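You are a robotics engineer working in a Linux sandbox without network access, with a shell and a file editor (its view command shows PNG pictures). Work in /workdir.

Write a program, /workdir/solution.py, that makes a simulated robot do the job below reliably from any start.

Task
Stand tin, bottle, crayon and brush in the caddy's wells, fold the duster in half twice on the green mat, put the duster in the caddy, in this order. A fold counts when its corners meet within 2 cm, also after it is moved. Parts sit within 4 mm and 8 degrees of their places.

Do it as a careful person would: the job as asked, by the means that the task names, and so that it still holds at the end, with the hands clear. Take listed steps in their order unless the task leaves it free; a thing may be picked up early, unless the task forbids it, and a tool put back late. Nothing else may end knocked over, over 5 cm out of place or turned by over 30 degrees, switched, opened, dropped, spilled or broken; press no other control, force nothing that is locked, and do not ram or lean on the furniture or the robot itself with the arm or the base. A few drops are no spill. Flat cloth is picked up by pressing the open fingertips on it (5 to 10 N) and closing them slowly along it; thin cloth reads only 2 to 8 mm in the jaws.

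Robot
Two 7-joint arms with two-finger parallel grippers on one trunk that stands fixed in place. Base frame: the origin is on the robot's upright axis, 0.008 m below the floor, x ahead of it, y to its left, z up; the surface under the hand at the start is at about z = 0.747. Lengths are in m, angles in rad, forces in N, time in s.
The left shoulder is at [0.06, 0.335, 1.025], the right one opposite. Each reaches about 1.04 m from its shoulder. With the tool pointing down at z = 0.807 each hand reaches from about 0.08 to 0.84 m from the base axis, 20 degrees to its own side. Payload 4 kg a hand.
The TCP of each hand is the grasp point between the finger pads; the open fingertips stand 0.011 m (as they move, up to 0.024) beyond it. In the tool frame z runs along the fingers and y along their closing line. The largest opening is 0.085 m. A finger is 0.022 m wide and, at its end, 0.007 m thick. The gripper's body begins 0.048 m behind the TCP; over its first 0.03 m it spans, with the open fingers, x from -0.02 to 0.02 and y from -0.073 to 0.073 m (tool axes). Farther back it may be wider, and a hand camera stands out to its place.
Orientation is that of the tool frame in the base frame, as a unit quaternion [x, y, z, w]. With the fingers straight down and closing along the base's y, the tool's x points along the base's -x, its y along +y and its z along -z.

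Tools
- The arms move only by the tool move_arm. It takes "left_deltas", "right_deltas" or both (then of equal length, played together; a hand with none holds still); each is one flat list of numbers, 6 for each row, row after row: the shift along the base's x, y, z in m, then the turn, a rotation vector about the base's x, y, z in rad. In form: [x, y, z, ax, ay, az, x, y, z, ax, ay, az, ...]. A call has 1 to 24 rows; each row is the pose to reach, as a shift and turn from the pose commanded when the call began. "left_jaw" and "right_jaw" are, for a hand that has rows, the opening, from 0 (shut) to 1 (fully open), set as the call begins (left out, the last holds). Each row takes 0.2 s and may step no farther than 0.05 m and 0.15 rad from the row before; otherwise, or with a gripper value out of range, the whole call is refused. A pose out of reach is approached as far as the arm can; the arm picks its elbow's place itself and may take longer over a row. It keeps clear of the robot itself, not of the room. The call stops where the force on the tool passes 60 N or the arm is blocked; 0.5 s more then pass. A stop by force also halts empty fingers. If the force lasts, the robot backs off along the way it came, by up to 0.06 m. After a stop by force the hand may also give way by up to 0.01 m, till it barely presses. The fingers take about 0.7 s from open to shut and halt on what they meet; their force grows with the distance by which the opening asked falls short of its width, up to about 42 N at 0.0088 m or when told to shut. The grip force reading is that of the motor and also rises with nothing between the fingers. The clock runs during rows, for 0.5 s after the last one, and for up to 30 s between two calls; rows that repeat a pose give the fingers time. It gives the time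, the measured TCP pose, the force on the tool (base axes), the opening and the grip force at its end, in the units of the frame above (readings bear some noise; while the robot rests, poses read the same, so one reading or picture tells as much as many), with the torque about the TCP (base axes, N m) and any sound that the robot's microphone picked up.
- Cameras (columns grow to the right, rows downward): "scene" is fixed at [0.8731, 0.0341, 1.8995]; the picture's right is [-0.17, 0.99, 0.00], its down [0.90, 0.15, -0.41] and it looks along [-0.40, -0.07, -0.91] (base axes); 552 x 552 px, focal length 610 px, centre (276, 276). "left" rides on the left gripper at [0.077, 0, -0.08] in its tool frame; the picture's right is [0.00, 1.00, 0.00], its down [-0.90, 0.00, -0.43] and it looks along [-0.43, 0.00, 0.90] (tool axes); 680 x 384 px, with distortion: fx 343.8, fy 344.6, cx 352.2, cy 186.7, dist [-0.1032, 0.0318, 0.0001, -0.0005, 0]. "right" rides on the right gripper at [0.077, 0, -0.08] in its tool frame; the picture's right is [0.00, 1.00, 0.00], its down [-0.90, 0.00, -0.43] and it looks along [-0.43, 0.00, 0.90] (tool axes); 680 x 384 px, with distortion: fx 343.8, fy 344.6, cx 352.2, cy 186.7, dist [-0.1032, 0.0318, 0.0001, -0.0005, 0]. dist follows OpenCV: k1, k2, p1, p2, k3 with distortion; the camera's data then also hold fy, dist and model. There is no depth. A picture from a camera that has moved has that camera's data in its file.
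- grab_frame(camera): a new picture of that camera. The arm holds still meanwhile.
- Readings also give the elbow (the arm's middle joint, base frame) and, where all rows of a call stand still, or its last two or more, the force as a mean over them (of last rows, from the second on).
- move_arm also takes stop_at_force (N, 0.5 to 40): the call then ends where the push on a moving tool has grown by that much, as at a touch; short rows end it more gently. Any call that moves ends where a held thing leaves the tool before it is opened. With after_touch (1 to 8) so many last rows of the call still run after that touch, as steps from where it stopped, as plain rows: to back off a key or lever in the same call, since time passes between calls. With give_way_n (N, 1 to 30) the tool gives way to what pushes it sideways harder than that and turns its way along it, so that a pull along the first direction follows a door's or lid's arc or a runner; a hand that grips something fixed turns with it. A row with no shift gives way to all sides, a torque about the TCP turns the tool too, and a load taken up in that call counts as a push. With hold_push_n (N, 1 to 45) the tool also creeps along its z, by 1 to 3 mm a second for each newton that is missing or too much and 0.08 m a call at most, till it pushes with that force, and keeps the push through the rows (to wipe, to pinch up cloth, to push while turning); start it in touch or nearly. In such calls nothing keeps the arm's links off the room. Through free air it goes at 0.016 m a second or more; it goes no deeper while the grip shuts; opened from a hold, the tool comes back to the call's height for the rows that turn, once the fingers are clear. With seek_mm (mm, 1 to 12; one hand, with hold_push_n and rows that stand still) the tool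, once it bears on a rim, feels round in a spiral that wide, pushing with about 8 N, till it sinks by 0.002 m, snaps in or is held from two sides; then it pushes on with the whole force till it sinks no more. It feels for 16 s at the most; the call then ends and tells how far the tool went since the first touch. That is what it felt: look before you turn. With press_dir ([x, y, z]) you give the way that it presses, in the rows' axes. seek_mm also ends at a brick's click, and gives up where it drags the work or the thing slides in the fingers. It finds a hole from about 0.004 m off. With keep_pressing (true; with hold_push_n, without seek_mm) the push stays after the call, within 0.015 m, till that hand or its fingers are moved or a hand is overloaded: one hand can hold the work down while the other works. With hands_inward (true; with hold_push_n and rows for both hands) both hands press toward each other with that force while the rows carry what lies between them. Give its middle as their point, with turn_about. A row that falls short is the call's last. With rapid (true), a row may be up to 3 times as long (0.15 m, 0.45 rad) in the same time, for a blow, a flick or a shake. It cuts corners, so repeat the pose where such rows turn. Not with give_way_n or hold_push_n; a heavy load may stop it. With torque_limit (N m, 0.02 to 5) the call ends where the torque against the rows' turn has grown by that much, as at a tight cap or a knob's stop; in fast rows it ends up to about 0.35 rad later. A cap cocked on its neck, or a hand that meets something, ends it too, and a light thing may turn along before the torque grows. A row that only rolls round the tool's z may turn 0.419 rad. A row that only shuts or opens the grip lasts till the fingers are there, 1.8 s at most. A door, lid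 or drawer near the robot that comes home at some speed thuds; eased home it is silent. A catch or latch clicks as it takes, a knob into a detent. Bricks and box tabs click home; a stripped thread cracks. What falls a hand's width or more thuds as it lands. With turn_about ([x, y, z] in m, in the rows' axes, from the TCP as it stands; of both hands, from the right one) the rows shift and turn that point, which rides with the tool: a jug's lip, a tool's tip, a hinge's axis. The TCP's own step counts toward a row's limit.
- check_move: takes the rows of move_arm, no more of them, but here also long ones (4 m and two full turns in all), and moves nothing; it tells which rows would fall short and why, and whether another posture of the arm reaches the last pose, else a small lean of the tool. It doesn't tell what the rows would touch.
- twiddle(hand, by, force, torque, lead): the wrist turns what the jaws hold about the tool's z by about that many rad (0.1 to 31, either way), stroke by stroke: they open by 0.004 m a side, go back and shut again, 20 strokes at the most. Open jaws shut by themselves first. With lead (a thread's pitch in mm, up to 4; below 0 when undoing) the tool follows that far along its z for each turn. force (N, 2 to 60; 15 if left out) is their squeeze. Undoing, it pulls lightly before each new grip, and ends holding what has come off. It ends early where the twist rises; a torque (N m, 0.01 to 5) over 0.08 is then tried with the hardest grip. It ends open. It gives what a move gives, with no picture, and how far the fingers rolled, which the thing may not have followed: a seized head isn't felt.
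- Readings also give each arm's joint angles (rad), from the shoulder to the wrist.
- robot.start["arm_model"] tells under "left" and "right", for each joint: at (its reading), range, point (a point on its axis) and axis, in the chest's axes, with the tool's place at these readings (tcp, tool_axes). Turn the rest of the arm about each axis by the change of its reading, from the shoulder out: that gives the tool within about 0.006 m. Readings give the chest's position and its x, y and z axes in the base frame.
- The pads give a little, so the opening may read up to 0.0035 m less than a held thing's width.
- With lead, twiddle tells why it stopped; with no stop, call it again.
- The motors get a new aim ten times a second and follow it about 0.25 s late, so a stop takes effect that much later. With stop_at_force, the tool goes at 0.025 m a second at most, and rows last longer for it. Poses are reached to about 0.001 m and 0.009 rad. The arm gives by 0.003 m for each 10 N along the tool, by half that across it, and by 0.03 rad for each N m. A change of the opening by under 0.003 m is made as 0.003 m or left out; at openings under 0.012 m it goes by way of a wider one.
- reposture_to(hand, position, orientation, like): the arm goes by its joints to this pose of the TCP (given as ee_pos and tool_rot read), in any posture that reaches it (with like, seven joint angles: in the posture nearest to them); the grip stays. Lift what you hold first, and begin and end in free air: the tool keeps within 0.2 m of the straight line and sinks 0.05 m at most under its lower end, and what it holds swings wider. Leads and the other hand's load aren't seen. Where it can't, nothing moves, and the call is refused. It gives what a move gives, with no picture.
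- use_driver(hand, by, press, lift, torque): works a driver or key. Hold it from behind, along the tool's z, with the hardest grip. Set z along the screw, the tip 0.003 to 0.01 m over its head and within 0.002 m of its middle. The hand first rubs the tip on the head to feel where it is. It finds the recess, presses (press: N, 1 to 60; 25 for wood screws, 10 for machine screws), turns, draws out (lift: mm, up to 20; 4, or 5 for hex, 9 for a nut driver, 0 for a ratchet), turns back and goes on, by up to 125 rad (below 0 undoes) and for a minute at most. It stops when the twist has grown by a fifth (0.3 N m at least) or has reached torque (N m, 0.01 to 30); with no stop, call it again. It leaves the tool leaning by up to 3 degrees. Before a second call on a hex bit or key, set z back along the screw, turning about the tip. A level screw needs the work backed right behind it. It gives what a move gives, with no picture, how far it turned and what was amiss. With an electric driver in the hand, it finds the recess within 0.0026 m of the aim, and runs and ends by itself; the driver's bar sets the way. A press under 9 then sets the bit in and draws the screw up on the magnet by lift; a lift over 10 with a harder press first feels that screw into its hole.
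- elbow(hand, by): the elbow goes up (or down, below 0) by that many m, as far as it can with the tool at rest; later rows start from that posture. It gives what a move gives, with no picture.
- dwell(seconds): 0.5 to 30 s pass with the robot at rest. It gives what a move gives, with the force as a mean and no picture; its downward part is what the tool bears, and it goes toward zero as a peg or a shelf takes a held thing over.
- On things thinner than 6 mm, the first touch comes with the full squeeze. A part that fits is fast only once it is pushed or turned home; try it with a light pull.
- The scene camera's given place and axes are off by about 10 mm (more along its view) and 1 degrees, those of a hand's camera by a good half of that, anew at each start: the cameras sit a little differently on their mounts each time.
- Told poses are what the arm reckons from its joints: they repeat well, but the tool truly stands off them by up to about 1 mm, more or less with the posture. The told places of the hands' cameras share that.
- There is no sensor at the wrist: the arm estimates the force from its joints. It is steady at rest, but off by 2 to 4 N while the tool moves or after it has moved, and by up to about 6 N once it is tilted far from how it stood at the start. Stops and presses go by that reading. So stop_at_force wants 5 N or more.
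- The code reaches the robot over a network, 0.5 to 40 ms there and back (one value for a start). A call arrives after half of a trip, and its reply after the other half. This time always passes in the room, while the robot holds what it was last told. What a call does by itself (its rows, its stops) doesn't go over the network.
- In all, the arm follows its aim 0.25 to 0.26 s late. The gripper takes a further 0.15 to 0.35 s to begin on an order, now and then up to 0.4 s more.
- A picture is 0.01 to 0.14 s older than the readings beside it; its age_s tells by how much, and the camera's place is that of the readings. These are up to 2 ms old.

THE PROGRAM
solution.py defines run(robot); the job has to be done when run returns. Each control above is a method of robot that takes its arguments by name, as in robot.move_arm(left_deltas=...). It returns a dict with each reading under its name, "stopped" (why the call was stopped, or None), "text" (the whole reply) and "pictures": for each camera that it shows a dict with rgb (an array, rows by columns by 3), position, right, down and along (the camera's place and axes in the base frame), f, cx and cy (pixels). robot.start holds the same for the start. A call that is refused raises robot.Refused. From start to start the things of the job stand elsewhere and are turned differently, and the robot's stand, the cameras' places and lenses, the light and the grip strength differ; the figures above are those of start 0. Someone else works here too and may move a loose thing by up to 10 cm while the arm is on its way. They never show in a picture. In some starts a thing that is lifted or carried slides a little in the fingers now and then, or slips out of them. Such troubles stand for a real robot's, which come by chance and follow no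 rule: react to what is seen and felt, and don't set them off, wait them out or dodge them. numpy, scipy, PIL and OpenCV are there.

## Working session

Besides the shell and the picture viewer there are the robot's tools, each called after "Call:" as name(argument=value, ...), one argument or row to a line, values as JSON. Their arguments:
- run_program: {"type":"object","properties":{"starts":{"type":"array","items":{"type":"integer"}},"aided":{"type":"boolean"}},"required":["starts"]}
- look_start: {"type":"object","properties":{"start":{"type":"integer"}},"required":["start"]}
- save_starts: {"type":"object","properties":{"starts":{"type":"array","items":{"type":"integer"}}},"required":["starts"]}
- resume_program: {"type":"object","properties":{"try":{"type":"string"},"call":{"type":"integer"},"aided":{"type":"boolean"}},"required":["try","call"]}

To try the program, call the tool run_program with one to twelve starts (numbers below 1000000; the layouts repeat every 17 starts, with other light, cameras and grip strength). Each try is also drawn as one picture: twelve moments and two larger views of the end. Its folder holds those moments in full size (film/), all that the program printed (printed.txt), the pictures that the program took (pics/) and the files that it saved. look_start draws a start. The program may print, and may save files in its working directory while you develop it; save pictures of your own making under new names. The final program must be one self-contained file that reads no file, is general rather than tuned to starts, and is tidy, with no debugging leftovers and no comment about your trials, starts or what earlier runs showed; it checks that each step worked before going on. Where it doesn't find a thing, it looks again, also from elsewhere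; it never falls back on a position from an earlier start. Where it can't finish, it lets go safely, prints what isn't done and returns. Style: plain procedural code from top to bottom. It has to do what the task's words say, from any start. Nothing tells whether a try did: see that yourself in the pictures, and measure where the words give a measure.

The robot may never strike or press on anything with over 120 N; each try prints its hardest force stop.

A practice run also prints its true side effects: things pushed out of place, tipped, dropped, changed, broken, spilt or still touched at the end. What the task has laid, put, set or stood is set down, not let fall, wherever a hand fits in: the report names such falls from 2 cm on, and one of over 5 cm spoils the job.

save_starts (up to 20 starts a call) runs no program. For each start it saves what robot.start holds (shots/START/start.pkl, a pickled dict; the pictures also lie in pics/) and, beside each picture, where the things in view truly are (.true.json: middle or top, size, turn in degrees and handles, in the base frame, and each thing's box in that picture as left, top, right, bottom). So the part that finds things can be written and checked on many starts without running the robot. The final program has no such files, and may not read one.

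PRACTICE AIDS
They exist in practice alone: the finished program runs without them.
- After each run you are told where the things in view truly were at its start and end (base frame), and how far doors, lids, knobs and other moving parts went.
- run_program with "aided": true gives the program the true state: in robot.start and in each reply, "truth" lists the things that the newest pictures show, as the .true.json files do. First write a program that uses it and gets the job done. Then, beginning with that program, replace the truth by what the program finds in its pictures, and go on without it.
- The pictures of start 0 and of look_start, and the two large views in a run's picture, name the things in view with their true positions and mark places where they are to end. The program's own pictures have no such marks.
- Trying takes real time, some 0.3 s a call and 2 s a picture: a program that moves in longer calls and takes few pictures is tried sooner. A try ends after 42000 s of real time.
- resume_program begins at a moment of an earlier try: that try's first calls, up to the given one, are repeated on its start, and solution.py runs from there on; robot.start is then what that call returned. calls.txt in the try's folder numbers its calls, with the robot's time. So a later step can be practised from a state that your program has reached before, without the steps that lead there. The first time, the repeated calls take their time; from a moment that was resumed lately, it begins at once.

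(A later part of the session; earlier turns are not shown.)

```bash
cd /workdir && cat dev/a_motion.py dev/b_vision.py
```

```text
import cv2
import numpy as np
from scipy import ndimage
from scipy.optimize import least_squares
from scipy.spatial.transform import Rotation

HANDS = ("left", "right")
SHOULDER = {"left": np.array([0.06, 0.335, 1.025]), "right": np.array([0.06, -0.335, 1.025])}
SENSE = {"left": -1.0, "right": 1.0}
UP = np.array([0.0, 0.0, 1.0])
JAW = 0.085
UPPER_ARM, FOREARM, WRIST_BACK = 0.4208, 0.3143, 0.3095

TABLE_GUESS = 0.745
MAT_HALF = np.array([0.338, 0.42])
CADDY_HALF = np.array([0.114, 0.147])
CADDY_TOP, WELL_FLOOR, TRAY_FLOOR = 0.026, 0.012, 0.005
TRAY, TRAY_HALF = np.array([0.0, -0.033, 0.0]), 0.108
WELL_ROW = 0.114
SIDE = 0.314
PINCH = 0.034
ONE_LAYER, TWO_LAYERS = 0.0005, 0.0012
SCOOP, STOOP, LEVEL = 0.75, 0.9, 1.55
HANG, HANGING_YAWS = 0.66, (-1.75, -1.12, -0.5, 0.12, 0.75)
ROUNDS = 40
PRESS = dict(hold_push_n=7, press_dir=[0, 0, -1])

# well: its place along the caddy's row; rim: that well's outline; core: half the rectangle that the
# profile is swept round; profile: (height, radius, colour of the band that begins there), from the foot up.
THINGS = {
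    "tin": dict(well=-0.0797, rim=(0, 0, 0.025), core=(0, 0), profile=[
        (0, 0.0231, "metal"), (0.003, 0.0241, "yellow"), (0.0178, 0.0239, "metal"), (0.0285, 0.0238, "metal")]),
    "bottle": dict(well=-0.0177, rim=(0, 0, 0.018), core=(0, 0), profile=[
        (0, 0.0168, "brown"), (0.0174, 0.0173, "white"), (0.0438, 0.0172, "brown"), (0.052, 0.0166, "brown"),
        (0.062, 0.0075, "brown"), (0.066, 0.010, "black"), (0.078, 0.010, "grey")]),
    "crayon": dict(well=0.0343, rim=(0, 0, 0.010), core=(0, 0), profile=[
        (0, 0.009, "orange"), (0.0169, 0.0093, "white"), (0.0414, 0.0092, "orange"), (0.057, 0.009, "orange"), (0.066, 0.0036, "orange")]),
    "brush": dict(well=0.0903, rim=(0.013, 0.026, 0), core=(0.022, 0.009), profile=[
        (0, 0.0006, "black"), (0.0173, 0.003, "tan"), (0.032, 0.003, "tan")]),
}

S = {}


def unit(v):
    v = np.asarray(v, float)
    return v / (np.linalg.norm(v, axis=-1, keepdims=True) + 1e-12)


def heading(angle):
    return np.array([np.cos(angle), np.sin(angle), 0.0])


def bearing(v):
    return float(np.arctan2(v[1], v[0]))


def wrap(angle, period=2 * np.pi):
    return (angle + period / 2) % period - period / 2


def turn(vector):
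    return Rotation.from_rotvec(vector).as_matrix()


def at_height(point, height):
    return np.array([point[0], point[1], S["table"] + height])


def tool_axes(yaw, lean=0.0, roll=0.0):
    """Tool pointing down with its camera on the side `yaw`; `lean` swings the fingertips to that side."""
    return turn([0, 0, yaw]) @ turn([0, -lean, 0]) @ turn([roll, 0, 0]) @ np.diag([1.0, -1.0, -1.0])


def tip_reach(width):
    """How far the fingertips stand beyond the TCP at this opening."""
    return np.sqrt(0.0575 ** 2 - (width / 2 - 0.0055) ** 2) - 0.033


def tool_pose(hand):
    return np.array(S["now"][hand + "_ee_pos"]), Rotation.from_quat(S["now"][hand + "_tool_rot"]).as_matrix()


def opening(hand):
    return S["now"][hand + "_gripper_width"]


def split_turn(axes):
    """The yaw of the tool and the swing that takes it out of the vertical."""
    swing = np.cross(-UP, axes[:, 2])
    swing = unit(swing) * np.arctan2(np.linalg.norm(swing), -axes[2, 2])
    return bearing(turn(-swing) @ axes[:, 0]), swing


def wrist_yaw(hand):
    """The tool's yaw, counted on through the turns that the last joint has made."""
    yaw = split_turn(tool_pose(hand)[1])[0]
    joints = S["now"][hand + "_joint angles"]
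    rough = bearing(tool_pose(hand)[0] - SHOULDER[hand]) + SENSE[hand] * (joints[6] + 0.25)
    return rough + wrap(yaw - rough)


def is_at(hand, place, axes):
    now, held = tool_pose(hand)
    return np.linalg.norm(now - place) < 0.008 and np.abs(held - axes).max() < 0.05


def waymarks(hand, path):
    """The hand's pose and those of the path as (x, y, z, yaw, swing), the yaw taking the way round that the wrist allows."""
    place, axes = tool_pose(hand)
    marks = [np.r_[place, wrist_yaw(hand), split_turn(axes)[1]]]
    for place, axes in path:
        yaw, swing = split_turn(axes)
        middle = bearing(place - SHOULDER[hand]) + SENSE[hand] * 0.25
        change = wrap(yaw - marks[-1][3])
        marks.append(np.r_[place, marks[-1][3] + change if abs(change) < 0.3 else middle + wrap(yaw - middle), swing])
    return marks


def pose_at(mark):
    return mark[:3], turn(mark[4:]) @ tool_axes(mark[3])


def move(speed=0.2, jaws=None, wait=0, **named):
    """Take each named hand through its list of (position, axes); other names go to move_arm as they are.

    Tells whether the hands got there."""
    paths = {hand: named.pop(hand) for hand in HANDS if hand in named}
    begin = {hand: tool_pose(hand) for hand in paths}
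    keys = {hand: waymarks(hand, path) for hand, path in paths.items()}
    rows = {hand: [] for hand in paths}
    for leg in range(len(next(iter(paths.values())))):
        steps = {hand: keys[hand][leg + 1] - keys[hand][leg] for hand in paths}
        count = max(max(np.linalg.norm(d[:3]) / (0.2 * speed), (abs(d[3]) + np.linalg.norm(d[4:])) / 0.14) for d in steps.values())
        count = max(1, int(np.ceil(count)))
        for hand in paths:
            rows[hand] += [keys[hand][leg] + steps[hand] * i / count for i in range(1, count + 1)]
    for hand in paths:
        rows[hand] += [keys[hand][-1]] * wait
        rows[hand] = [pose_at(mark) for mark in rows[hand]]
    for first in range(0, len(rows[hand]), 24):
        call = dict(named)
        for hand in paths:
            part = rows[hand][first:first + 24]
            call[hand + "_deltas"] = [float(v) for place, axes in part for v in
                                      np.r_[place - begin[hand][0], Rotation.from_matrix(axes @ begin[hand][1].T).as_rotvec()]]
            begin[hand] = part[-1]
            if jaws and hand in jaws:
                call[hand + "_jaw"] = float(np.clip(jaws[hand] / JAW, 0, 1))
        S["now"] = S["robot"].move_arm(**call)
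        trace(paths)  # DBG
        pressing = "hold_push_n" in named
        if S["now"]["stopped"] or not (pressing or all(is_at(hand, *begin[hand]) for hand in paths)):
            [say('  !stop' if S["now"]["stopped"] else '  !short %s' % begin[hand][0].round(3), hand) for hand in paths if (sys._getframe(1).f_code.co_name != 'pinch' if not S["now"]["stopped"] else 'as was asked' not in S["now"]["stopped"])]  # DBG
            return False
    return True


def go(hand, place, axes, width=None, **options):
    return move(jaws=None if width is None else {hand: width}, **{hand: [(place, axes)]}, **options)


def shift(hand, by, **options):
    place, axes = tool_pose(hand)
    return go(hand, place + by, axes, **options)


def set_jaw(hand, width, wait=4, **options):
    return shift(hand, 0.0, width=width, wait=wait, **options)


def arm_angles(hand, place, axes):
    """The elbow's bend and the wrist's roll, bend and twist at this tool pose, with the elbow up."""
    to_wrist = place - WRIST_BACK * axes[:, 2] - SHOULDER[hand]
    length, out = np.linalg.norm(to_wrist), bearing(to_wrist)
    elbow = np.arccos(np.clip((length ** 2 - UPPER_ARM ** 2 - FOREARM ** 2) / (2 * UPPER_ARM * FOREARM), -1, 1))
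    slope = np.arcsin(to_wrist[2] / length) - np.arcsin(UPPER_ARM * np.sin(elbow) / length)
    forearm, side = np.cos(slope) * heading(out) + np.sin(slope) * UP, heading(out + np.pi / 2)
    hinge = unit(np.cross(forearm, axes[:, 2]))
    return (elbow, np.arctan2(np.cross(side, hinge) @ forearm, side @ hinge), np.arccos(forearm @ axes[:, 2]),
            np.arctan2(axes[:, 0] @ hinge, axes[:, 0] @ np.cross(axes[:, 2], hinge)))


def in_reach(hand, place, axes):
    """Whether the arm gets there with its elbow bent and its wrist bent down, off the stops."""
    elbow, roll, bend, _ = arm_angles(hand, place, axes)
    return 0.47 < elbow < 2.3 and abs(roll) < 1.7 and 0.25 < bend < 1.8


def outward(hand, place, lean):
    """The swing that leans the fingertips away from this hand's shoulder."""
    return turn(lean * np.cross(heading(bearing(place - SHOULDER[hand])), UP))


def reaching(hand, place, axes):
    """These axes, leaned outward or inward as little as lets the arm reach the place."""
    leaned = [outward(hand, place, lean) @ axes for lean in sorted(np.arange(-8, 18) * 0.05, key=abs)]
    return next((each for each in leaned if in_reach(hand, place, each)), axes)


def viewpoint(hand, target, distance, yaw=None, lean=0.0):
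    """A tool pose from which the hand's camera sees the target clear of the fingers."""
    yaw = bearing(target - SHOULDER[hand]) if yaw is None else yaw
    for more in sorted(np.arange(-6, 18) * 0.05, key=lambda each: abs(each - lean) + (each > 0.84)):
        axes = outward(hand, target, more) @ tool_axes(yaw)
        place = target - axes @ (np.array([0.077, 0, -0.08]) + distance * unit([-0.33, 0, 0.944]))
        place[2] = max(place[2], S["table"] + 0.135)
        if in_reach(hand, place, axes):
            break
    return place, axes


def is_cramped(hand):
    """Whether the arm has drifted into a posture with its elbow down or its wrist bent over."""
    joints = S["now"][hand + "_joint angles"]
    return joints[5] < 0.1 or max(abs(joints[2]), abs(joints[4])) > 1.9


def reposture(hand, place, axes, like=None):
    """Go to a pose by the joints, into the posture nearest to `like`, else into that with the elbow up and the wrist bent down."""
    out = bearing(place - SHOULDER[hand])
    like = like or [SENSE[hand] * out, 0.8, 0.0, 1.2, 0.0, 1.1, SENSE[hand] * wrap(split_turn(axes)[0] - out) - 0.25]
    try:
        S["now"] = S["robot"].reposture_to(hand=hand, position=place.tolist(), like=like,
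                                           orientation=Rotation.from_matrix(axes).as_quat().tolist())
        say('  !reposture', hand); trace([hand])  # DBG
    except S["robot"].Refused:
        print('  !reposture refused', sys.exc_info()[1])  # DBG
        pass


def travel(hand, place, axes, width=None):
    """Take an empty hand to a pose by a way over all that stands on the mat."""
    now, held = tool_pose(hand)
    clear = S["table"] + 0.135
    if now[2] < clear - 0.005:
        go(hand, at_height(now, 0.135), reaching(hand, at_height(now, 0.135), held))
    over = np.array([place[0], place[1], max(place[2], clear)])
    if is_cramped(hand) or not go(hand, over, axes, width, speed=0.24, wait=1) and not S["now"]["stopped"]:
        reposture(hand, over + 0.04 * UP, axes)
        return go(hand, place, axes, width, wait=1)
    return is_at(hand, place, axes) or go(hand, place, axes, wait=1)


def travel_both(poses, width):
    """Take both empty hands to their poses at once, so that neither stands in the other's way."""
    low = {hand: at_height(tool_pose(hand)[0], 0.135) for hand in HANDS if tool_pose(hand)[0][2] < S["table"] + 0.13}
    if low:
        move(**{hand: [(place, reaching(hand, place, tool_pose(hand)[1]))] for hand, place in low.items()})
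    if any(map(is_cramped, HANDS)) or not move(speed=0.24, jaws={hand: width for hand in HANDS}, wait=1, **{hand: [poses[hand]] for hand in HANDS}):
        park("left")
        for hand in HANDS[::-1]:
            travel(hand, *poses[hand], width)


def settle(hand, place, axes):
    """Bring the hand to a pose close by as exactly as it reads."""
    for _ in range(3):
        go(hand, place, axes, speed=0.08, wait=2)
        if np.linalg.norm((tool_pose(hand)[0] - place)[:2]) < 0.0004:
            break


def park(hand):
    """Put a hand out of the other's way."""
    place, axes = at_height([0.30, -0.56 * SENSE[hand]], 0.32), tool_axes(0.0)
    if not is_at(hand, place, axes):
        travel(hand, place, axes, JAW)


def other_hand(hand):
    return HANDS[hand == "left"]


# ---------------------------------------------------------------- pictures

def look(camera):
    """A new picture, with the pose of the hand that took it."""
    reply = S["robot"].grab_frame(camera=camera)
    view = dict(reply["pictures"][camera], camera=camera)
    view["hands"] = {hand: tool_pose(hand) + (opening(hand),) for hand in HANDS}
    keep(view, reply)  # DBG
    return view


def camera_pose(view):
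    """The camera's place and axes (as rows), corrected for how it sits on its mount."""
    mount = S["mount"][view["camera"]]
    axes = np.array([view["right"], view["down"], view["along"]])
    return view["position"] + mount[:3] @ axes, turn(mount[3:]).T @ axes


def lens(view):
    matrix = np.array([[view["f"], 0, view["cx"] - 0.5], [0, view.get("fy", view["f"]), view["cy"] - 0.5], [0, 0, 1]])
    return matrix, np.array(view.get("dist", np.zeros(5)), float)


def project(view, points):
    place, axes = camera_pose(view)
    matrix, (k1, k2, p1, p2, k3) = lens(view)
    local = (np.asarray(points) - place) @ axes.T
    depth = np.maximum(local[..., 2], 0.005)
    x, y = np.clip(local[..., 0] / depth, -3, 3), np.clip(local[..., 1] / depth, -3, 3)
    r = x * x + y * y
    bulge = 1 + r * (k1 + r * (k2 + r * k3))
    return np.stack([matrix[0, 2] + matrix[0, 0] * (x * bulge + 2 * p1 * x * y + p2 * (r + 2 * x * x)),
                     matrix[1, 2] + matrix[1, 1] * (y * bulge + 2 * p2 * x * y + p1 * (r + 2 * y * y))], -1)


def sample(image, pixels):
    """The image's values at these pixels, zero outside it."""
    grid = np.asarray(pixels, np.float32)
    flat = grid.reshape(-1, 2)
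    padded = np.pad(flat, ((0, -len(flat) % 1024), (0, 0))).reshape(-1, 1024, 2)
    values = cv2.remap(np.asarray(image, np.float32), padded, None, cv2.INTER_LINEAR)
    return values.reshape((-1,) + image.shape[2:])[:len(flat)].reshape(grid.shape[:-1] + image.shape[2:])


def finger_parts(width):
    """The gripper as convex pieces, in tool axes."""
    tip, inner = tip_reach(width), width / 2
    levels = [(0.011, inner, inner + 0.008, tip), (0.011, inner, inner + 0.016, tip - 0.016), (0.012, inner, inner + 0.018, tip - 0.036)]
    links = [(0.015, inner, inner + 0.034, tip - 0.036), (0.02, inner, inner + 0.036, tip - 0.045), (0.02, 0.0, 0.073, -0.07), (0.02, 0.0, 0.073, -0.08)]
    return [np.array([[sx * x, side * y, z] for x, y0, y1, z in part for sx in (-1, 1) for y in (y0, y1)])
            for side in (-1, 1) for part in (levels, links)]


def unhidden(view):
    """1 where no gripper stands in the way in this picture."""
    if "unhidden" not in view:
        hidden = np.zeros(view["rgb"].shape[:2], np.uint8)
        for hand, (place, axes, width) in view["hands"].items():
            parts = finger_parts(width)
            if hand != view["camera"]:
                parts += [np.array([[x, y, z] for x in (-0.045, 0.095) for y in (-0.05, 0.05) for z in (-0.07, -0.36)])]
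            for part in parts:
                points = place + part @ axes.T
                if hand == view["camera"] or ((points - view["position"]) @ view["along"]).min() > 0.02:
                    cv2.fillConvexPoly(hidden, cv2.convexHull(project(view, points).astype(np.int32)), 1)
        view["unhidden"] = 1.0 - cv2.dilate(hidden, np.ones((9, 9))).astype(np.float32)
    return view["unhidden"]


def colours(view):
    """Masks of the colours that the mat and the things of the job have."""
    if "colours" not in view:
        rgb = cv2.GaussianBlur(view["rgb"].astype(np.float32) / 255, (0, 0), 0.7)
        hue, sat, value = cv2.split(cv2.cvtColor(rgb, cv2.COLOR_RGB2HSV))
        hue = np.where(hue > 330, hue - 360, hue)
        green = (hue > 80) & (hue < 168) & (sat > 0.1)
        level = np.median(value[green]) if green.sum() > 2000 else 0.5
        view["colours"] = {
            "green": green & (value > 0.3 * level),
            "yellow": (hue > 41) & (hue < 72) & ((sat > 0.45) | (sat > 0.15) & (value > 1.3 * level)),
            "cloth": (hue > 38) & (hue < 70) & (sat > 0.15),
            "tan": np.where(value < 0.99, (hue > 29) & (hue < 46), (hue > 31) & (hue < 58)) & (sat > 0.28) & (value > 0.9 * level),
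            "caddy": (hue > 10) & (hue < 33) & (sat > 0.25),
            "brown": (hue > 2) & (hue < 36) & (sat > 0.3) & (value < 1.2 * level),
            "orange": (hue > 5) & (hue < 28) & (sat > 0.35) & (value > 0.85 * level),
            "white": (sat < 0.22) & (value > 1.15 * level) & ~(green & (value < 1.5 * level)) | (sat < 0.1) & (value > 0.9 * level),
            "grey": (sat < 0.35) & ~green,
            "black": (value < 0.9 * level) & (sat < 0.42) & ~green | (value < 0.35 * level)}
        view["colours"]["metal"] = view["colours"]["white"] | view["colours"]["grey"] & (value > 0.8 * level)
    return view["colours"]


def level_grid(centre, half, step, height):
    """A square of points at this height over the mat; rows run along x, columns along y."""
    offsets = np.arange(-half, half, step)
    x, y = np.meshgrid(centre[0] + offsets, centre[1] + offsets, indexing="ij")
    return np.stack([x, y, np.full_like(x, S["table"] + height)], -1)


def colour_map(views, colour, grid):
    """For each grid point, the share of the views that show it in this colour, and whether any shows it."""
    hits, seen = 0.0, 0.0
    for view in views:
        pixels = project(view, grid)
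        hits = hits + sample(colours(view)[colour] * unhidden(view), pixels)
        seen = seen + sample(unhidden(view), pixels)
    return hits / np.maximum(seen, 0.5), seen > 0.5


def largest_patch(mask):
    labels, count = ndimage.label(mask)
    return labels == 1 + np.argmax(np.bincount(labels.ravel())[1:]) if count else np.zeros(mask.shape, bool)


def local(frame, points):
    """Base points in a level frame (x, y, yaw) that lies on the mat."""
    return (np.asarray(points) - at_height(frame, 0)) @ turn([0, 0, frame[2]])


def placed(frame, points):
    """Points of a level frame (x, y, yaw) in the base frame."""
    return at_height(frame, 0) + np.asarray(points, float) @ turn([0, 0, frame[2]]).T


def find_edges(image, pixels, normals, reach, falling=False):
    """The clearest colour step within `reach` pixels along each normal, and its size."""
    offsets = np.arange(-reach - 1.5, reach + 1.51, 0.5)
    across = normals[:, None] * offsets[:, None]
    along = normals[:, None, ::-1] * [1, -1]
    profile = sum(sample(image, pixels[:, None] + across + k * along) for k in (-1, 0, 1)) / 3
    steps = profile[:, :-4] - profile[:, 4:]
    steps = steps if falling else np.linalg.norm(steps, axis=-1)
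    offsets = offsets[2:-2]
    peaks = (steps[:, 1:-1] >= steps[:, :-2]) & (steps[:, 1:-1] >= steps[:, 2:])
    liking = np.sqrt(np.maximum(steps[:, 1:-1], 0)) * peaks * np.exp(-0.5 * (offsets[1:-1] / reach) ** 2)
    best, each = 1 + liking.argmax(1), np.arange(len(pixels))
    before, size, after = steps[each, best - 1], steps[each, best], steps[each, best + 1]
    fine = np.clip(0.25 * (after - before) / np.maximum(2 * size - before - after, 1e-3), -0.25, 0.25)
    return pixels + normals * (offsets[best] + fine)[:, None], size * (liking.max(1) > 0)


def picture_normals(view, points, tangents):
    """Where the points fall in the picture, and the direction to the right of their tangents there."""
    pixels = project(view, points)
    return pixels, unit(project(view, points + 0.0005 * tangents) - pixels)[:, ::-1] * [-1, 1]


# ---------------------------------------------------------------- mat, caddy and cameras

def outline(half_x, half_y, radius, z, spacing):
    """Points and tangents anticlockwise round a rectangle whose corners are rounded with this radius."""
    points, tangents = [], []
    for quarter, (sx, sy) in enumerate([(1, 1), (-1, 1), (-1, -1), (1, -1)]):
        corner = np.array([sx * half_x, sy * half_y, z])
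        count = int(np.ceil(radius * np.pi / 2 / spacing))
        for angle in (quarter + (np.arange(count) + 0.5) / max(count, 1)) * np.pi / 2:
            points.append(corner + radius * heading(angle))
            tangents.append(heading(angle + np.pi / 2))
        length = 2 * (half_y if quarter % 2 else half_x)
        count = int(length / spacing)
        for part in (np.arange(count) + 0.5) / max(count, 1):
            tangents.append(heading((quarter + 2) * np.pi / 2))
            points.append(corner + radius * heading((quarter + 1) * np.pi / 2) + part * length * tangents[-1])
    return np.array(points), np.array(tangents)


def caddy_edges():
    """The edges of the caddy's top face, each with the face on the left of its tangent."""
    points, tangents = outline(*CADDY_HALF, 0, CADDY_TOP, 0.008)
    holes = [(TRAY, outline(TRAY_HALF, TRAY_HALF, 0, CADDY_TOP, 0.008))]
    holes += [([thing["well"], WELL_ROW, 0], outline(*thing["rim"], CADDY_TOP, 0.003)) for thing in THINGS.values()]
    return (np.vstack([points] + [rim[0] + centre for centre, rim in holes]),
            np.vstack([tangents] + [-rim[1] for _, rim in holes]))


def match_caddy(view, frame, search):
    """The caddy's edges in this picture, sought up to `search` pixels from where the frame puts them."""
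    points, tangents = caddy_edges()
    pixels, normals = picture_normals(view, placed(frame, points), tangents @ turn([0, 0, frame[2]]).T)
    red = view["rgb"][..., 0].astype(np.float32)
    soft = cv2.GaussianBlur(red, (0, 0), 1.2)
    slopes = np.dstack(np.gradient(soft)[::-1]) * unhidden(view)[..., None]
    arms = pixels - np.median(pixels, 0)
    steps = np.arange(-search, search + 1, 2.0)
    shifts = np.stack(np.meshgrid(steps, steps), -1).reshape(-1, 1, 2)
    warps = [(0, 0)] if search < 15 else [(grow, twist) for grow in (-0.06, -0.03, 0, 0.03, 0.06) for twist in (-0.015, 0.015)]
    best = -1.0
    for grow, twist in warps:
        warped = pixels + grow * arms + twist * arms[:, ::-1] * [-1, 1]
        scores = np.clip(-(sample(slopes, warped[::2] + shifts) * normals[::2]).sum(-1), 0, 6).sum(1)
        if scores.max() > best:
            best, guess = scores.max(), warped + shifts[scores.argmax()]
    x, y = np.clip(arms / 200, -3, 3).T
    one, zero = np.ones_like(x), np.zeros_like(x)
    flow = np.array([[one, zero, x, y, zero, zero, x * x, x * y], [zero, one, zero, zero, x, y, x * y, y * y]]).transpose(2, 0, 1)
    lever = (normals[:, :, None] * flow).sum(1)
    for reach in (5, 3, 2, 2):
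        seen = (sample(unhidden(view), guess + 4 * normals) > 0.99) & (sample(unhidden(view), guess - 4 * normals) > 0.99)
        found, size = find_edges(red, guess, normals, reach, falling=True)
        errors = ((found - guess) * normals).sum(1)
        weights = seen * (size > 7) / (1 + (3 * errors / reach) ** 2)
        guess = guess + flow @ np.linalg.solve(lever.T @ (weights[:, None] * lever) + 0.1 * np.eye(8), lever.T @ (weights * errors))
    good = seen & (size > 7) & (np.abs(errors) < 1.0)
    return dict(view=view, points=points[good], pixels=found[good], normals=normals[good], share=good.sum() / max(seen.sum(), 60))


def edge_errors(matches, frame):
    return np.concatenate([((project(m["view"], placed(frame, m["points"])) - m["pixels"]) * m["normals"]).sum(1) for m in matches])


def fit_caddy(view, frame, search):
    """The caddy's frame from its edges in this picture, and the share of them that was found."""
    match = match_caddy(view, frame, search)
    if len(match["points"]) > 20:
        frame = least_squares(lambda f: edge_errors([match], f), frame, loss="soft_l1", x_scale=0.005).x
    return frame, match["share"]


def calibrate(views, frame, felt=None):
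    """Work out the cameras' mounts, the mat's height (unless it was felt) and the caddy's frame from these pictures of the caddy."""
    cameras = sorted({view["camera"] for view in views})

    def misfit(values, matches):
        S["table"] = felt or values[3]
        S["mount"].update(zip(cameras, values[4:].reshape(-1, 6)))
        return np.r_[edge_errors(matches, values), values[4:] / np.tile(np.repeat([0.005, 0.009], 3), len(cameras)) * 2]

    values = np.concatenate([frame, [S["table"]]] + [S["mount"][camera] for camera in cameras])
    for search in (36, 16, 4):
        matches = [match for match in (match_caddy(view, values, search) for view in views) if match["share"] > 0.6]
        if len(matches) < 3:
            return None
        values = least_squares(misfit, values, args=(matches,), loss="soft_l1", f_scale=2.0, x_scale=0.005).x
        spread = np.median(np.abs(misfit(values, matches)))
    return values[:3] if spread < 0.6 and len(matches) >= len(views) - 1 else None


def rough_caddy(views):
    """The caddy's frame, but for a half turn, as that of a patch of its colour and size with green round it."""
    grid = level_grid(S["mat"], 0.6, 0.004, 0.02)
    on_mat = (np.abs(local(S["mat"], grid)[..., :2]) < MAT_HALF + 0.01).all(-1)
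    wood = (colour_map(views, "caddy", grid)[0] * on_mat - colour_map(views, "green", grid)[0]).astype(np.float32)
    best = (0.0, None)
    for yaw in np.radians(np.arange(0, 180, 2)):
        out = (np.abs(local([0, 0, yaw], level_grid([0, 0], 0.22, 0.004, 0))[..., :2]) - CADDY_HALF).max(-1)
        pattern = (out < 0) * (0.3 + (out > -0.02)) - (out > 0.004) * (out < 0.024)
        scores = cv2.filter2D(wood, -1, (pattern / np.abs(pattern).sum()).astype(np.float32), borderType=cv2.BORDER_CONSTANT)
        if scores.max() > max(best[0], 0.3):
            best = (scores.max(), np.r_[grid.reshape(-1, 3)[scores.argmax(), :2], yaw])
    return best[1]


def find_caddy(view):
    """The caddy's frame from a picture that shows it whole, or None."""
    rough = rough_caddy([view])
    if rough is None:
        return None
    frame, share = max((fit_caddy(view, rough + [0, 0, half_turn], 20) for half_turn in (0, np.pi)), key=lambda fit: fit[1])
    return frame if share > 0.5 else None


def find_mat(views):
    """The mat's frame, from its near and its left edge: x points away from the robot."""
    grid = level_grid([0.6, 0.0], 0.9, 0.004, 0.0)
    share, seen = colour_map(views, "green", grid)
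    patch = ndimage.binary_fill_holes(largest_patch(ndimage.binary_opening(share > 0.4, np.ones((4, 4)))))
    if patch.sum() < 10000:
        return None
    border = grid[patch & ndimage.binary_dilation(seen & ~patch)]

    def straightness(yaw):
        return sum((np.histogram(line, np.arange(-1.3, 1.3, 0.008))[0] ** 2.0).sum() for line in local([0, 0, yaw], border).T[:2])

    yaw = max(np.radians(np.arange(-44.75, 45, 0.5)), key=straightness)
    spread = local([0, 0, yaw], grid[patch])
    middle = placed([0, 0, yaw], [np.percentile(spread[:, 0], 0.2) + MAT_HALF[0], np.percentile(spread[:, 1], 99.8) - MAT_HALF[1], 0])
    return np.array([middle[0], middle[1], yaw])
```

```bash
cd /workdir && cat dev/e_sight.py dev/f_cloth.py
```

```text
# ---------------------------------------------------------------- seeing the duster

def workplace(near, margin):
    """The frame of a square as large as the duster that lies close to this place, clear of the caddy and of the mat's edges."""
    rim = local(S["mat"], placed(S["caddy"], outline(*CADDY_HALF, 0, 0, 0.01)[0]))
    ahead, aside, _ = local(S["mat"], near)
    ahead = max(ahead, -MAT_HALF[0] + 0.055 + SIDE / 2)
    aside = min(aside, MAT_HALF[1] - margin - SIDE / 2)
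    aside = np.clip(aside, rim[:, 1].max() + 0.06 + SIDE / 2, MAT_HALF[1] - 0.04 - SIDE / 2)
    return np.r_[placed(S["mat"], [ahead, aside, 0])[:2], S["mat"][2]]


def duster_outline(views, centre, half):
    """The duster's outline as points 2 mm apart, anticlockwise, and for each whether the mat shows beside it."""
    grid = level_grid(centre, half, 0.001, 0.001)
    cloth, seen = True, False
    for view in views:
        pixels = project(view, grid)
        shows = sample(unhidden(view), pixels) > 0.99
        cloth, seen = cloth & ((sample(colours(view)["cloth"], pixels) > 0.6) | ~shows), seen | shows
    seen &= (np.abs(local(S["mat"], grid)[..., :2]) < MAT_HALF - 0.004).all(-1) | (ground(grid) > 0)
    patch = largest_patch(cv2.morphologyEx((cloth & seen).astype(np.uint8), cv2.MORPH_OPEN, np.ones((3, 3))))
    if patch.sum() < 800:
        return np.zeros((0, 3)), np.zeros(0, bool)
    column, row = max(cv2.findContours(patch.astype(np.uint8), cv2.RETR_EXTERNAL, cv2.CHAIN_APPROX_NONE)[0], key=len)[:, 0].T
    line = ndimage.gaussian_filter1d(grid[row, column], 1.5, axis=0, mode="wrap")
    run = np.cumsum(np.linalg.norm(line - np.roll(line, 1, 0), axis=1))
    picks = np.searchsorted(run, np.arange(0, run[-1], 0.002))
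    return line[picks], cv2.erode(seen.astype(np.uint8), np.ones((5, 5)), borderValue=0)[row, column][picks] > 0


def fit_line(points):
    """A point on the line through these points, its direction along them and how far they stray from it."""
    middle = points.mean(0)
    along = np.linalg.svd(points - middle, full_matrices=False)[2][0]
    along = along * np.sign(along @ (points[-1] - points[0]))
    return middle, along, np.cross(points - middle, along)[:, 2].std()


def find_corners(views, line, clear):
    """The pointed places of an outline, each with its tip, its two sides and how much it looks like a flat corner (0 to 1)."""
    if len(line) < 50:
        return []
    back, ahead = unit(np.roll(line, 12, 0) - line), unit(np.roll(line, -12, 0) - line)
    angles = np.arctan2(np.cross(ahead, back)[:, 2], (ahead * back).sum(1)) % (2 * np.pi)
    corners = []
    for i in np.flatnonzero((angles < 2.45) & (angles == ndimage.minimum_filter1d(angles, 21, mode="wrap")) & clear):
        arms = [np.take(line, i + way * np.arange(3, min(160, len(line) // 2)), axis=0, mode="wrap") for way in (1, -1)]
        (first, along, stray), (second, other, other_stray) = [fit_line(arm[:17]) for arm in arms]
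        angle = np.arctan2(np.cross(along, other)[2], along @ other)
        tip = first + along * np.cross(second - first, other)[2] / max(np.sin(angle), 0.1)
        blunt = np.linalg.norm(tip - line[i])
        tip = tip if blunt < 0.008 else line[i]
        lengths = [next((0.002 * n for n in range(10, len(arm), 3) if fit_line(arm[:n])[2] > 0.0007 + 0.000012 * n), 0.002 * len(arm)) for arm in arms]
        wedge = tip + np.array([a * along + b * other for a in np.arange(0.005, 0.055, 0.0025) for b in np.arange(0.005, 0.06 - a, 0.0025)])
        shades = [sample(cv2.GaussianBlur(contrast_image(view), (0, 0), 1.0), project(view, wedge)) for view in views
                  if sample(unhidden(view), project(view, wedge)).min() > 0.99]
        uneven = np.mean([np.linalg.norm(shade.std(0)) for shade in shades]) if shades else 3.0
        height = max(end_height(views, tip, -unit(3 * a + b)) for a, b in ((along, other), (other, along)))
        doubt = np.sum(np.square([(angle - np.pi / 2) / 0.15, max(stray, other_stray) / 0.0012, blunt / 0.008, uneven / 4, height / 0.007]))
        corners.append(dict(tip=tip, index=i, sides=(along, other), lengths=lengths, angle=angle, inward=unit(along + other), rating=1 / (1 + doubt),
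                            pointed=1.05 < angle < 1.85 and blunt < 0.006))
        corners[-1]["info"] = (np.degrees(angle), 1000 * max(stray, other_stray), 1000 * blunt, uneven, 1000 * height)  # DBG
    return corners


def end_height(views, end, out):
    """How high the duster stands where it ends along `out`, from how differently the two cameras see that end."""
    grid = level_grid(end, 0.04, 0.0005, 0.001)
    reaches, slopes = [], []
    for view in views:
        camera = camera_pose(view)[0]
        patch = largest_patch(sample(colours(view)["cloth"], project(view, grid)) > 0.6)
        reaches.append((grid[patch] @ out).max(initial=end @ out))
        slopes.append((end - camera) @ out / (camera[2] - S["table"]))
    return (reaches[0] - reaches[-1]) * (slopes[0] - slopes[-1]) / max((slopes[0] - slopes[-1]) ** 2, 0.1)


def read_duster(views, centre, half):
    line, clear = duster_outline(views, centre, half)
    area = np.cross(line, np.roll(line, -1, 0))[:, 2].sum() / 2
    sight = dict(views=views, line=line, clear=clear, area=area, corners=find_corners(views, line, clear))
    sketch(sight, centre, half)  # DBG
    return sight


def overlook(hand, centre):
    """The pose from which the hand's camera looks down on this place from the hand's own side."""
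    yaw = S["work"][2] - SENSE[hand] * np.pi / 2
    place = at_height(centre, 0.35) + 0.14 * heading(yaw)
    return place, reaching(hand, place, tool_axes(yaw))


def see_duster(centre):
    """Look down on the duster from both sides, with both hands empty."""
    for _ in range(3):
        travel_both({hand: overlook(hand, centre) for hand in HANDS}, JAW)
        sight = read_duster([look(hand) for hand in HANDS], centre, 0.36)
        if sight["area"] > 0.008 and np.linalg.norm((sight["line"].mean(0) - centre)[:2]) < 0.13:
            S["heap"] = np.zeros((0, 3))
            return sight
        if sight["area"] <= 0.008:
            note_duster(survey("left"))
        centre = (sight["line"] if sight["area"] > 0.008 else np.vstack([S["heap"], centre])).mean(0)
    raise RuntimeError("the duster was not found")


# ---------------------------------------------------------------- handling cloth

def tip_pose(spot, height, axes, width=0.0):
    """The tool pose whose fingertips are over the spot, their lowest edge at this height."""
    dip = np.abs(axes[2, :2]) @ [0.011, 0.007 + width / 2]
    return at_height(spot, height + dip) - tip_reach(width) * axes[:, 2], axes


def reaching_pose(hand, spot, height, axes, width=0.0):
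    """As tip_pose, the tool leaning as far as the arm needs."""
    leaned = [outward(hand, spot, lean) @ axes for lean in sorted(np.arange(-10, 20) * 0.05, key=abs)]
    poses = [tip_pose(spot, height, each, width) for each in leaned]
    nearest = poses[-1] if arm_angles(hand, *poses[0])[0] < 0.47 else poses[0]
    return next((pose for pose in poses if in_reach(hand, *pose) and in_reach(hand, pose[0] + 0.03 * UP, pose[1])), nearest)


def standing(hands, by=0.0):
    return {hand: [(tool_pose(hand)[0] + by, tool_pose(hand)[1])] for hand in hands}


def hands_for(first, second):
    """The hands that reach these two places without crossing."""
    return HANDS if bearing(first + [0.2, 0, 0]) > bearing(second + [0.2, 0, 0]) else HANDS[::-1]


def level_pose(hand, spot, height, yaw):
    """A tool pose with this yaw that has both fingertips equally high over the spot, or None."""
    poses = [tip_pose(spot, height, tool_axes(yaw, lean)) for lean in sorted(np.arange(-12, 13) * 0.05, key=abs)]
    return next((pose for pose in poses if in_reach(hand, *pose) and in_reach(hand, pose[0] + 0.04 * UP, pose[1])), None)


def pinch_axes(hand, spot, ridge, spin=0.0, either_way=True):
    """Tool axes that pinch a ridge with this bearing at the spot, with wrist room to turn it by `spin`; or None."""
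    points, choices = obstacles(None), []
    for yaw in [ridge, ridge + np.pi][:1 + either_way]:
        twist = wrap(yaw - bearing(spot - SHOULDER[hand]))
        twist = max(abs(twist), abs(twist + spin))
        pose = level_pose(hand, spot, 0.0, yaw)
        if pose and clearance(*pose, PINCH + 0.012, points) > 0.003:
            choices.append((0.1 * twist + 3 * max(twist - 2.2, 0) + 0.2 * SENSE[hand] * pose[1][1, 0], pose[1]))
    return min(choices, key=lambda choice: choice[0], default=(0, None))[1]


def fingertips(hand):
    place, axes = tool_pose(hand)
    return place + tip_reach(0) * axes[:, 2]


def holds_cloth(hand, least=ONE_LAYER):
    return least < opening(hand) < 0.02


def pinch(grips):
    """Press the open fingertips down at each hand's (spot, axes), close them along the cloth and lift a little.

    A hand that comes up empty tries again with a wider opening. Tells whether all hold the cloth."""
    empty = grips
    for width in PINCH + 0.006 * np.arange(3):
        for height, speed in ((0.03, 0.15), (0.0045, 0.05)):
            if not move(speed=speed, jaws=dict.fromkeys(empty, width),
                        **{hand: [tip_pose(spot, height + 2 * ground(spot), axes, width)] for hand, (spot, axes) in empty.items()}):
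                return False
        places = {hand: tool_pose(hand)[0] for hand in empty}
        for step in [width] + list(np.arange(width - 0.008, 0.012, -0.008)) + [0.0]:
            move(wait=5 if step in (width, 0.0) else 1, jaws=dict.fromkeys(empty, step), **dict(PRESS, hold_push_n=10),
                 **{hand: [(np.r_[places[hand][:2], tool_pose(hand)[0][2]], grips[hand][1])] for hand in empty})
        move(speed=0.05, wait=1, **standing(empty, 0.018 * UP))
        print('   pinched', mm(width), {hand: (grips[hand][0][:2].round(3).tolist(), opening(hand)) for hand in empty})  # DBG
        empty = {hand: grip for hand, grip in grips.items() if not holds_cloth(hand, TWO_LAYERS)}
        if not empty:
            return True
    return False


def nip_corner(hand, tip, out, along, depth=0.026):
    """Hold the cloth down with one fingertip, this deep inside a corner, and sweep the corner's tip against it with the other."""
    def pose(width, height):
        axes = turn(0.0025 / (width + 0.007) * np.cross(UP, out)) @ tool_axes(bearing(along))
        return tip_pose(tip + (width / 2 - depth) * out, height, axes, width)

    width = depth + 0.01
    if not (travel(hand, *pose(width, 0.025), width) and go(hand, *pose(width, 0.004), speed=0.05)):
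        return False
    move(wait=5, **PRESS, **standing([hand]))
    for step in list(np.arange(width - 0.006, 0.008, -0.006)) + [0.0]:
        place, axes = pose(max(step, 0.006), 0)
        go(hand, np.r_[place[:2], tool_pose(hand)[0][2]], axes, step, wait=1 if step else 5, **PRESS)
    return holds_cloth(hand, TWO_LAYERS)


def release(hands, stroke=np.zeros(3)):
    """Open the fingers a little, stroke the ridge that they held down along `stroke`, and lift them off the cloth."""
    move(jaws=dict.fromkeys(hands, 0.016), wait=4, **standing(hands, 0.003 * UP))
    move(speed=0.08, **{hand: [reaching_pose(hand, fingertips(hand) + part * stroke, height, tool_pose(hand)[1], 0.016)
                               for part, height in ((0.3, 0.008), (1, 0.008), (1, 0.05))] for hand in hands})


def unpinch(hands):
    """Open the fingers and draw them out of the cloth."""
    move(wait=4, jaws={hand: max(opening(hand), 0.024) for hand in hands}, **standing(hands, 0.004 * UP))
    move(speed=0.08, **{hand: [(place + 0.035 * UP - 0.06 * axes[:, 2] * [1, 1, 0], axes)] for hand in hands for place, axes in [tool_pose(hand)]})


def take_cloth(ridges, spin, either_way=True):
    """Pinch up a ridge at each hand's (spot, bearing), with wrist room to turn it by `spin`. Tells whether the hands hold it."""
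    grips = {hand: (spot, pinch_axes(hand, spot, ridge, spin, either_way)) for hand, (spot, ridge) in ridges.items()}
    if any(axes is None for _, axes in grips.values()):
        print('   no axes', ridges)  # DBG
        return False
    poses = {hand: reaching_pose(hand, spot, 0.11, axes) for hand, (spot, axes) in grips.items()}
    if len(poses) > 1:
        travel_both(poses, PINCH)
    for hand, pose in poses.items():
        if not is_at(hand, *pose) and not travel(hand, *pose, PINCH):
            return False
        if abs(S["now"][hand + "_joint angles"][2] - 0.1) > 0.25:
            reposture(hand, *pose)
    return pinch(grips)


def carry_cloth(hands, steps, **options):
    """Carry the held cloth through steps of (middle of the grips, height, turn from now, swing). Tells whether the hands held."""
    middle = np.mean([fingertips(hand) for hand in hands], 0)
    paths = {hand: [] for hand in hands}
    for hand in hands:
        for centre, height, spin, swing in steps:
            arm = turn(spin * UP) @ (fingertips(hand) - middle) * [1, 1, 0]
            out = bearing(centre + arm - SHOULDER[hand])
            axes = turn(swing * np.ones(3)) @ tool_axes(np.clip(wrist_yaw(hand) + spin, out - 2.75, out + 2.75))
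            paths[hand].append(reaching_pose(hand, centre + arm, height, axes))
    return move(**paths, **options) and all(map(holds_cloth, hands))


def hang_up(hands, spin, place, height):
    """Lift the pinched cloth to this height over the place, turning it by `spin`. Tells whether the hands held."""
    middle = np.mean([fingertips(hand) for hand in hands], 0)
    steps = [(middle + part * (place - middle), min(height, 0.32 + 0.34 * part), part * spin, 0.0) for part in np.linspace(0, 1, 5)]
    if sys._getframe(2).f_code.co_name == 'lay_in_tray': return carry_cloth(hands, steps, speed=0.14, wait=4) and fan()  # DBG
    return carry_cloth(hands, steps, speed=0.14, wait=4)


def lay_out(hands, spin, end, direction, length, comb=0.0, roll=0.0, floor=0.0, over=0.0):
    """Lift the pinched cloth `over` higher than it needs to hang free, turn it by `spin`, and draw it down along `direction`.

    It hangs by `length`; its lower edge first trails for `comb`, which closes the layers. The middle of the grips comes down
    at `end`, with the fingertips pointing back by `roll`. Tells whether they held."""
    drops = [(end - back * direction, floor + height, 0.0, rolled * roll * np.cross(UP, direction)) for back, height, rolled in (
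        (length + comb + 0.05, length + 0.025, 0), (length + comb + 0.042, length + 0.003, 0), (length + comb + 0.03, length - 0.005, 0),
        (length + 0.025, length - 0.009, 0), (length, length - 0.02, 0), (length / 2, length / 2, 0.5), (0.015, 0.025, 0.9), (0, 0.01, 1))]
    return hang_up(hands, spin, drops[0][0], drops[0][1] + over) and carry_cloth(hands, drops, speed=0.08, wait=1)


def touch_pose(hand, spot, height):
    """The tool pose that has the shut fingertips at this height over the spot, with the camera on the hand's own side."""
    return reaching_pose(hand, spot, height, tool_axes(S["work"][2] - SENSE[hand] * np.pi / 2))


def drag(ways):
    """Press the shut fingertips on the cloth and draw it over the mat; `ways` has a start and an end for each hand."""
    starts = {hand: [touch_pose(hand, way[0], height) for height in (0.05, 0.02, 0.01, 0.004)] for hand, way in ways.items()}
    if move(speed=0.15, jaws=dict.fromkeys(ways, 0.0), **starts):
        move(wait=3, **PRESS, **standing(ways))
        move(speed=0.06, **PRESS, **{hand: [touch_pose(hand, way[1], 0.0015)] for hand, way in ways.items()})
    move(speed=0.12, **standing(ways, 0.045 * UP))
```

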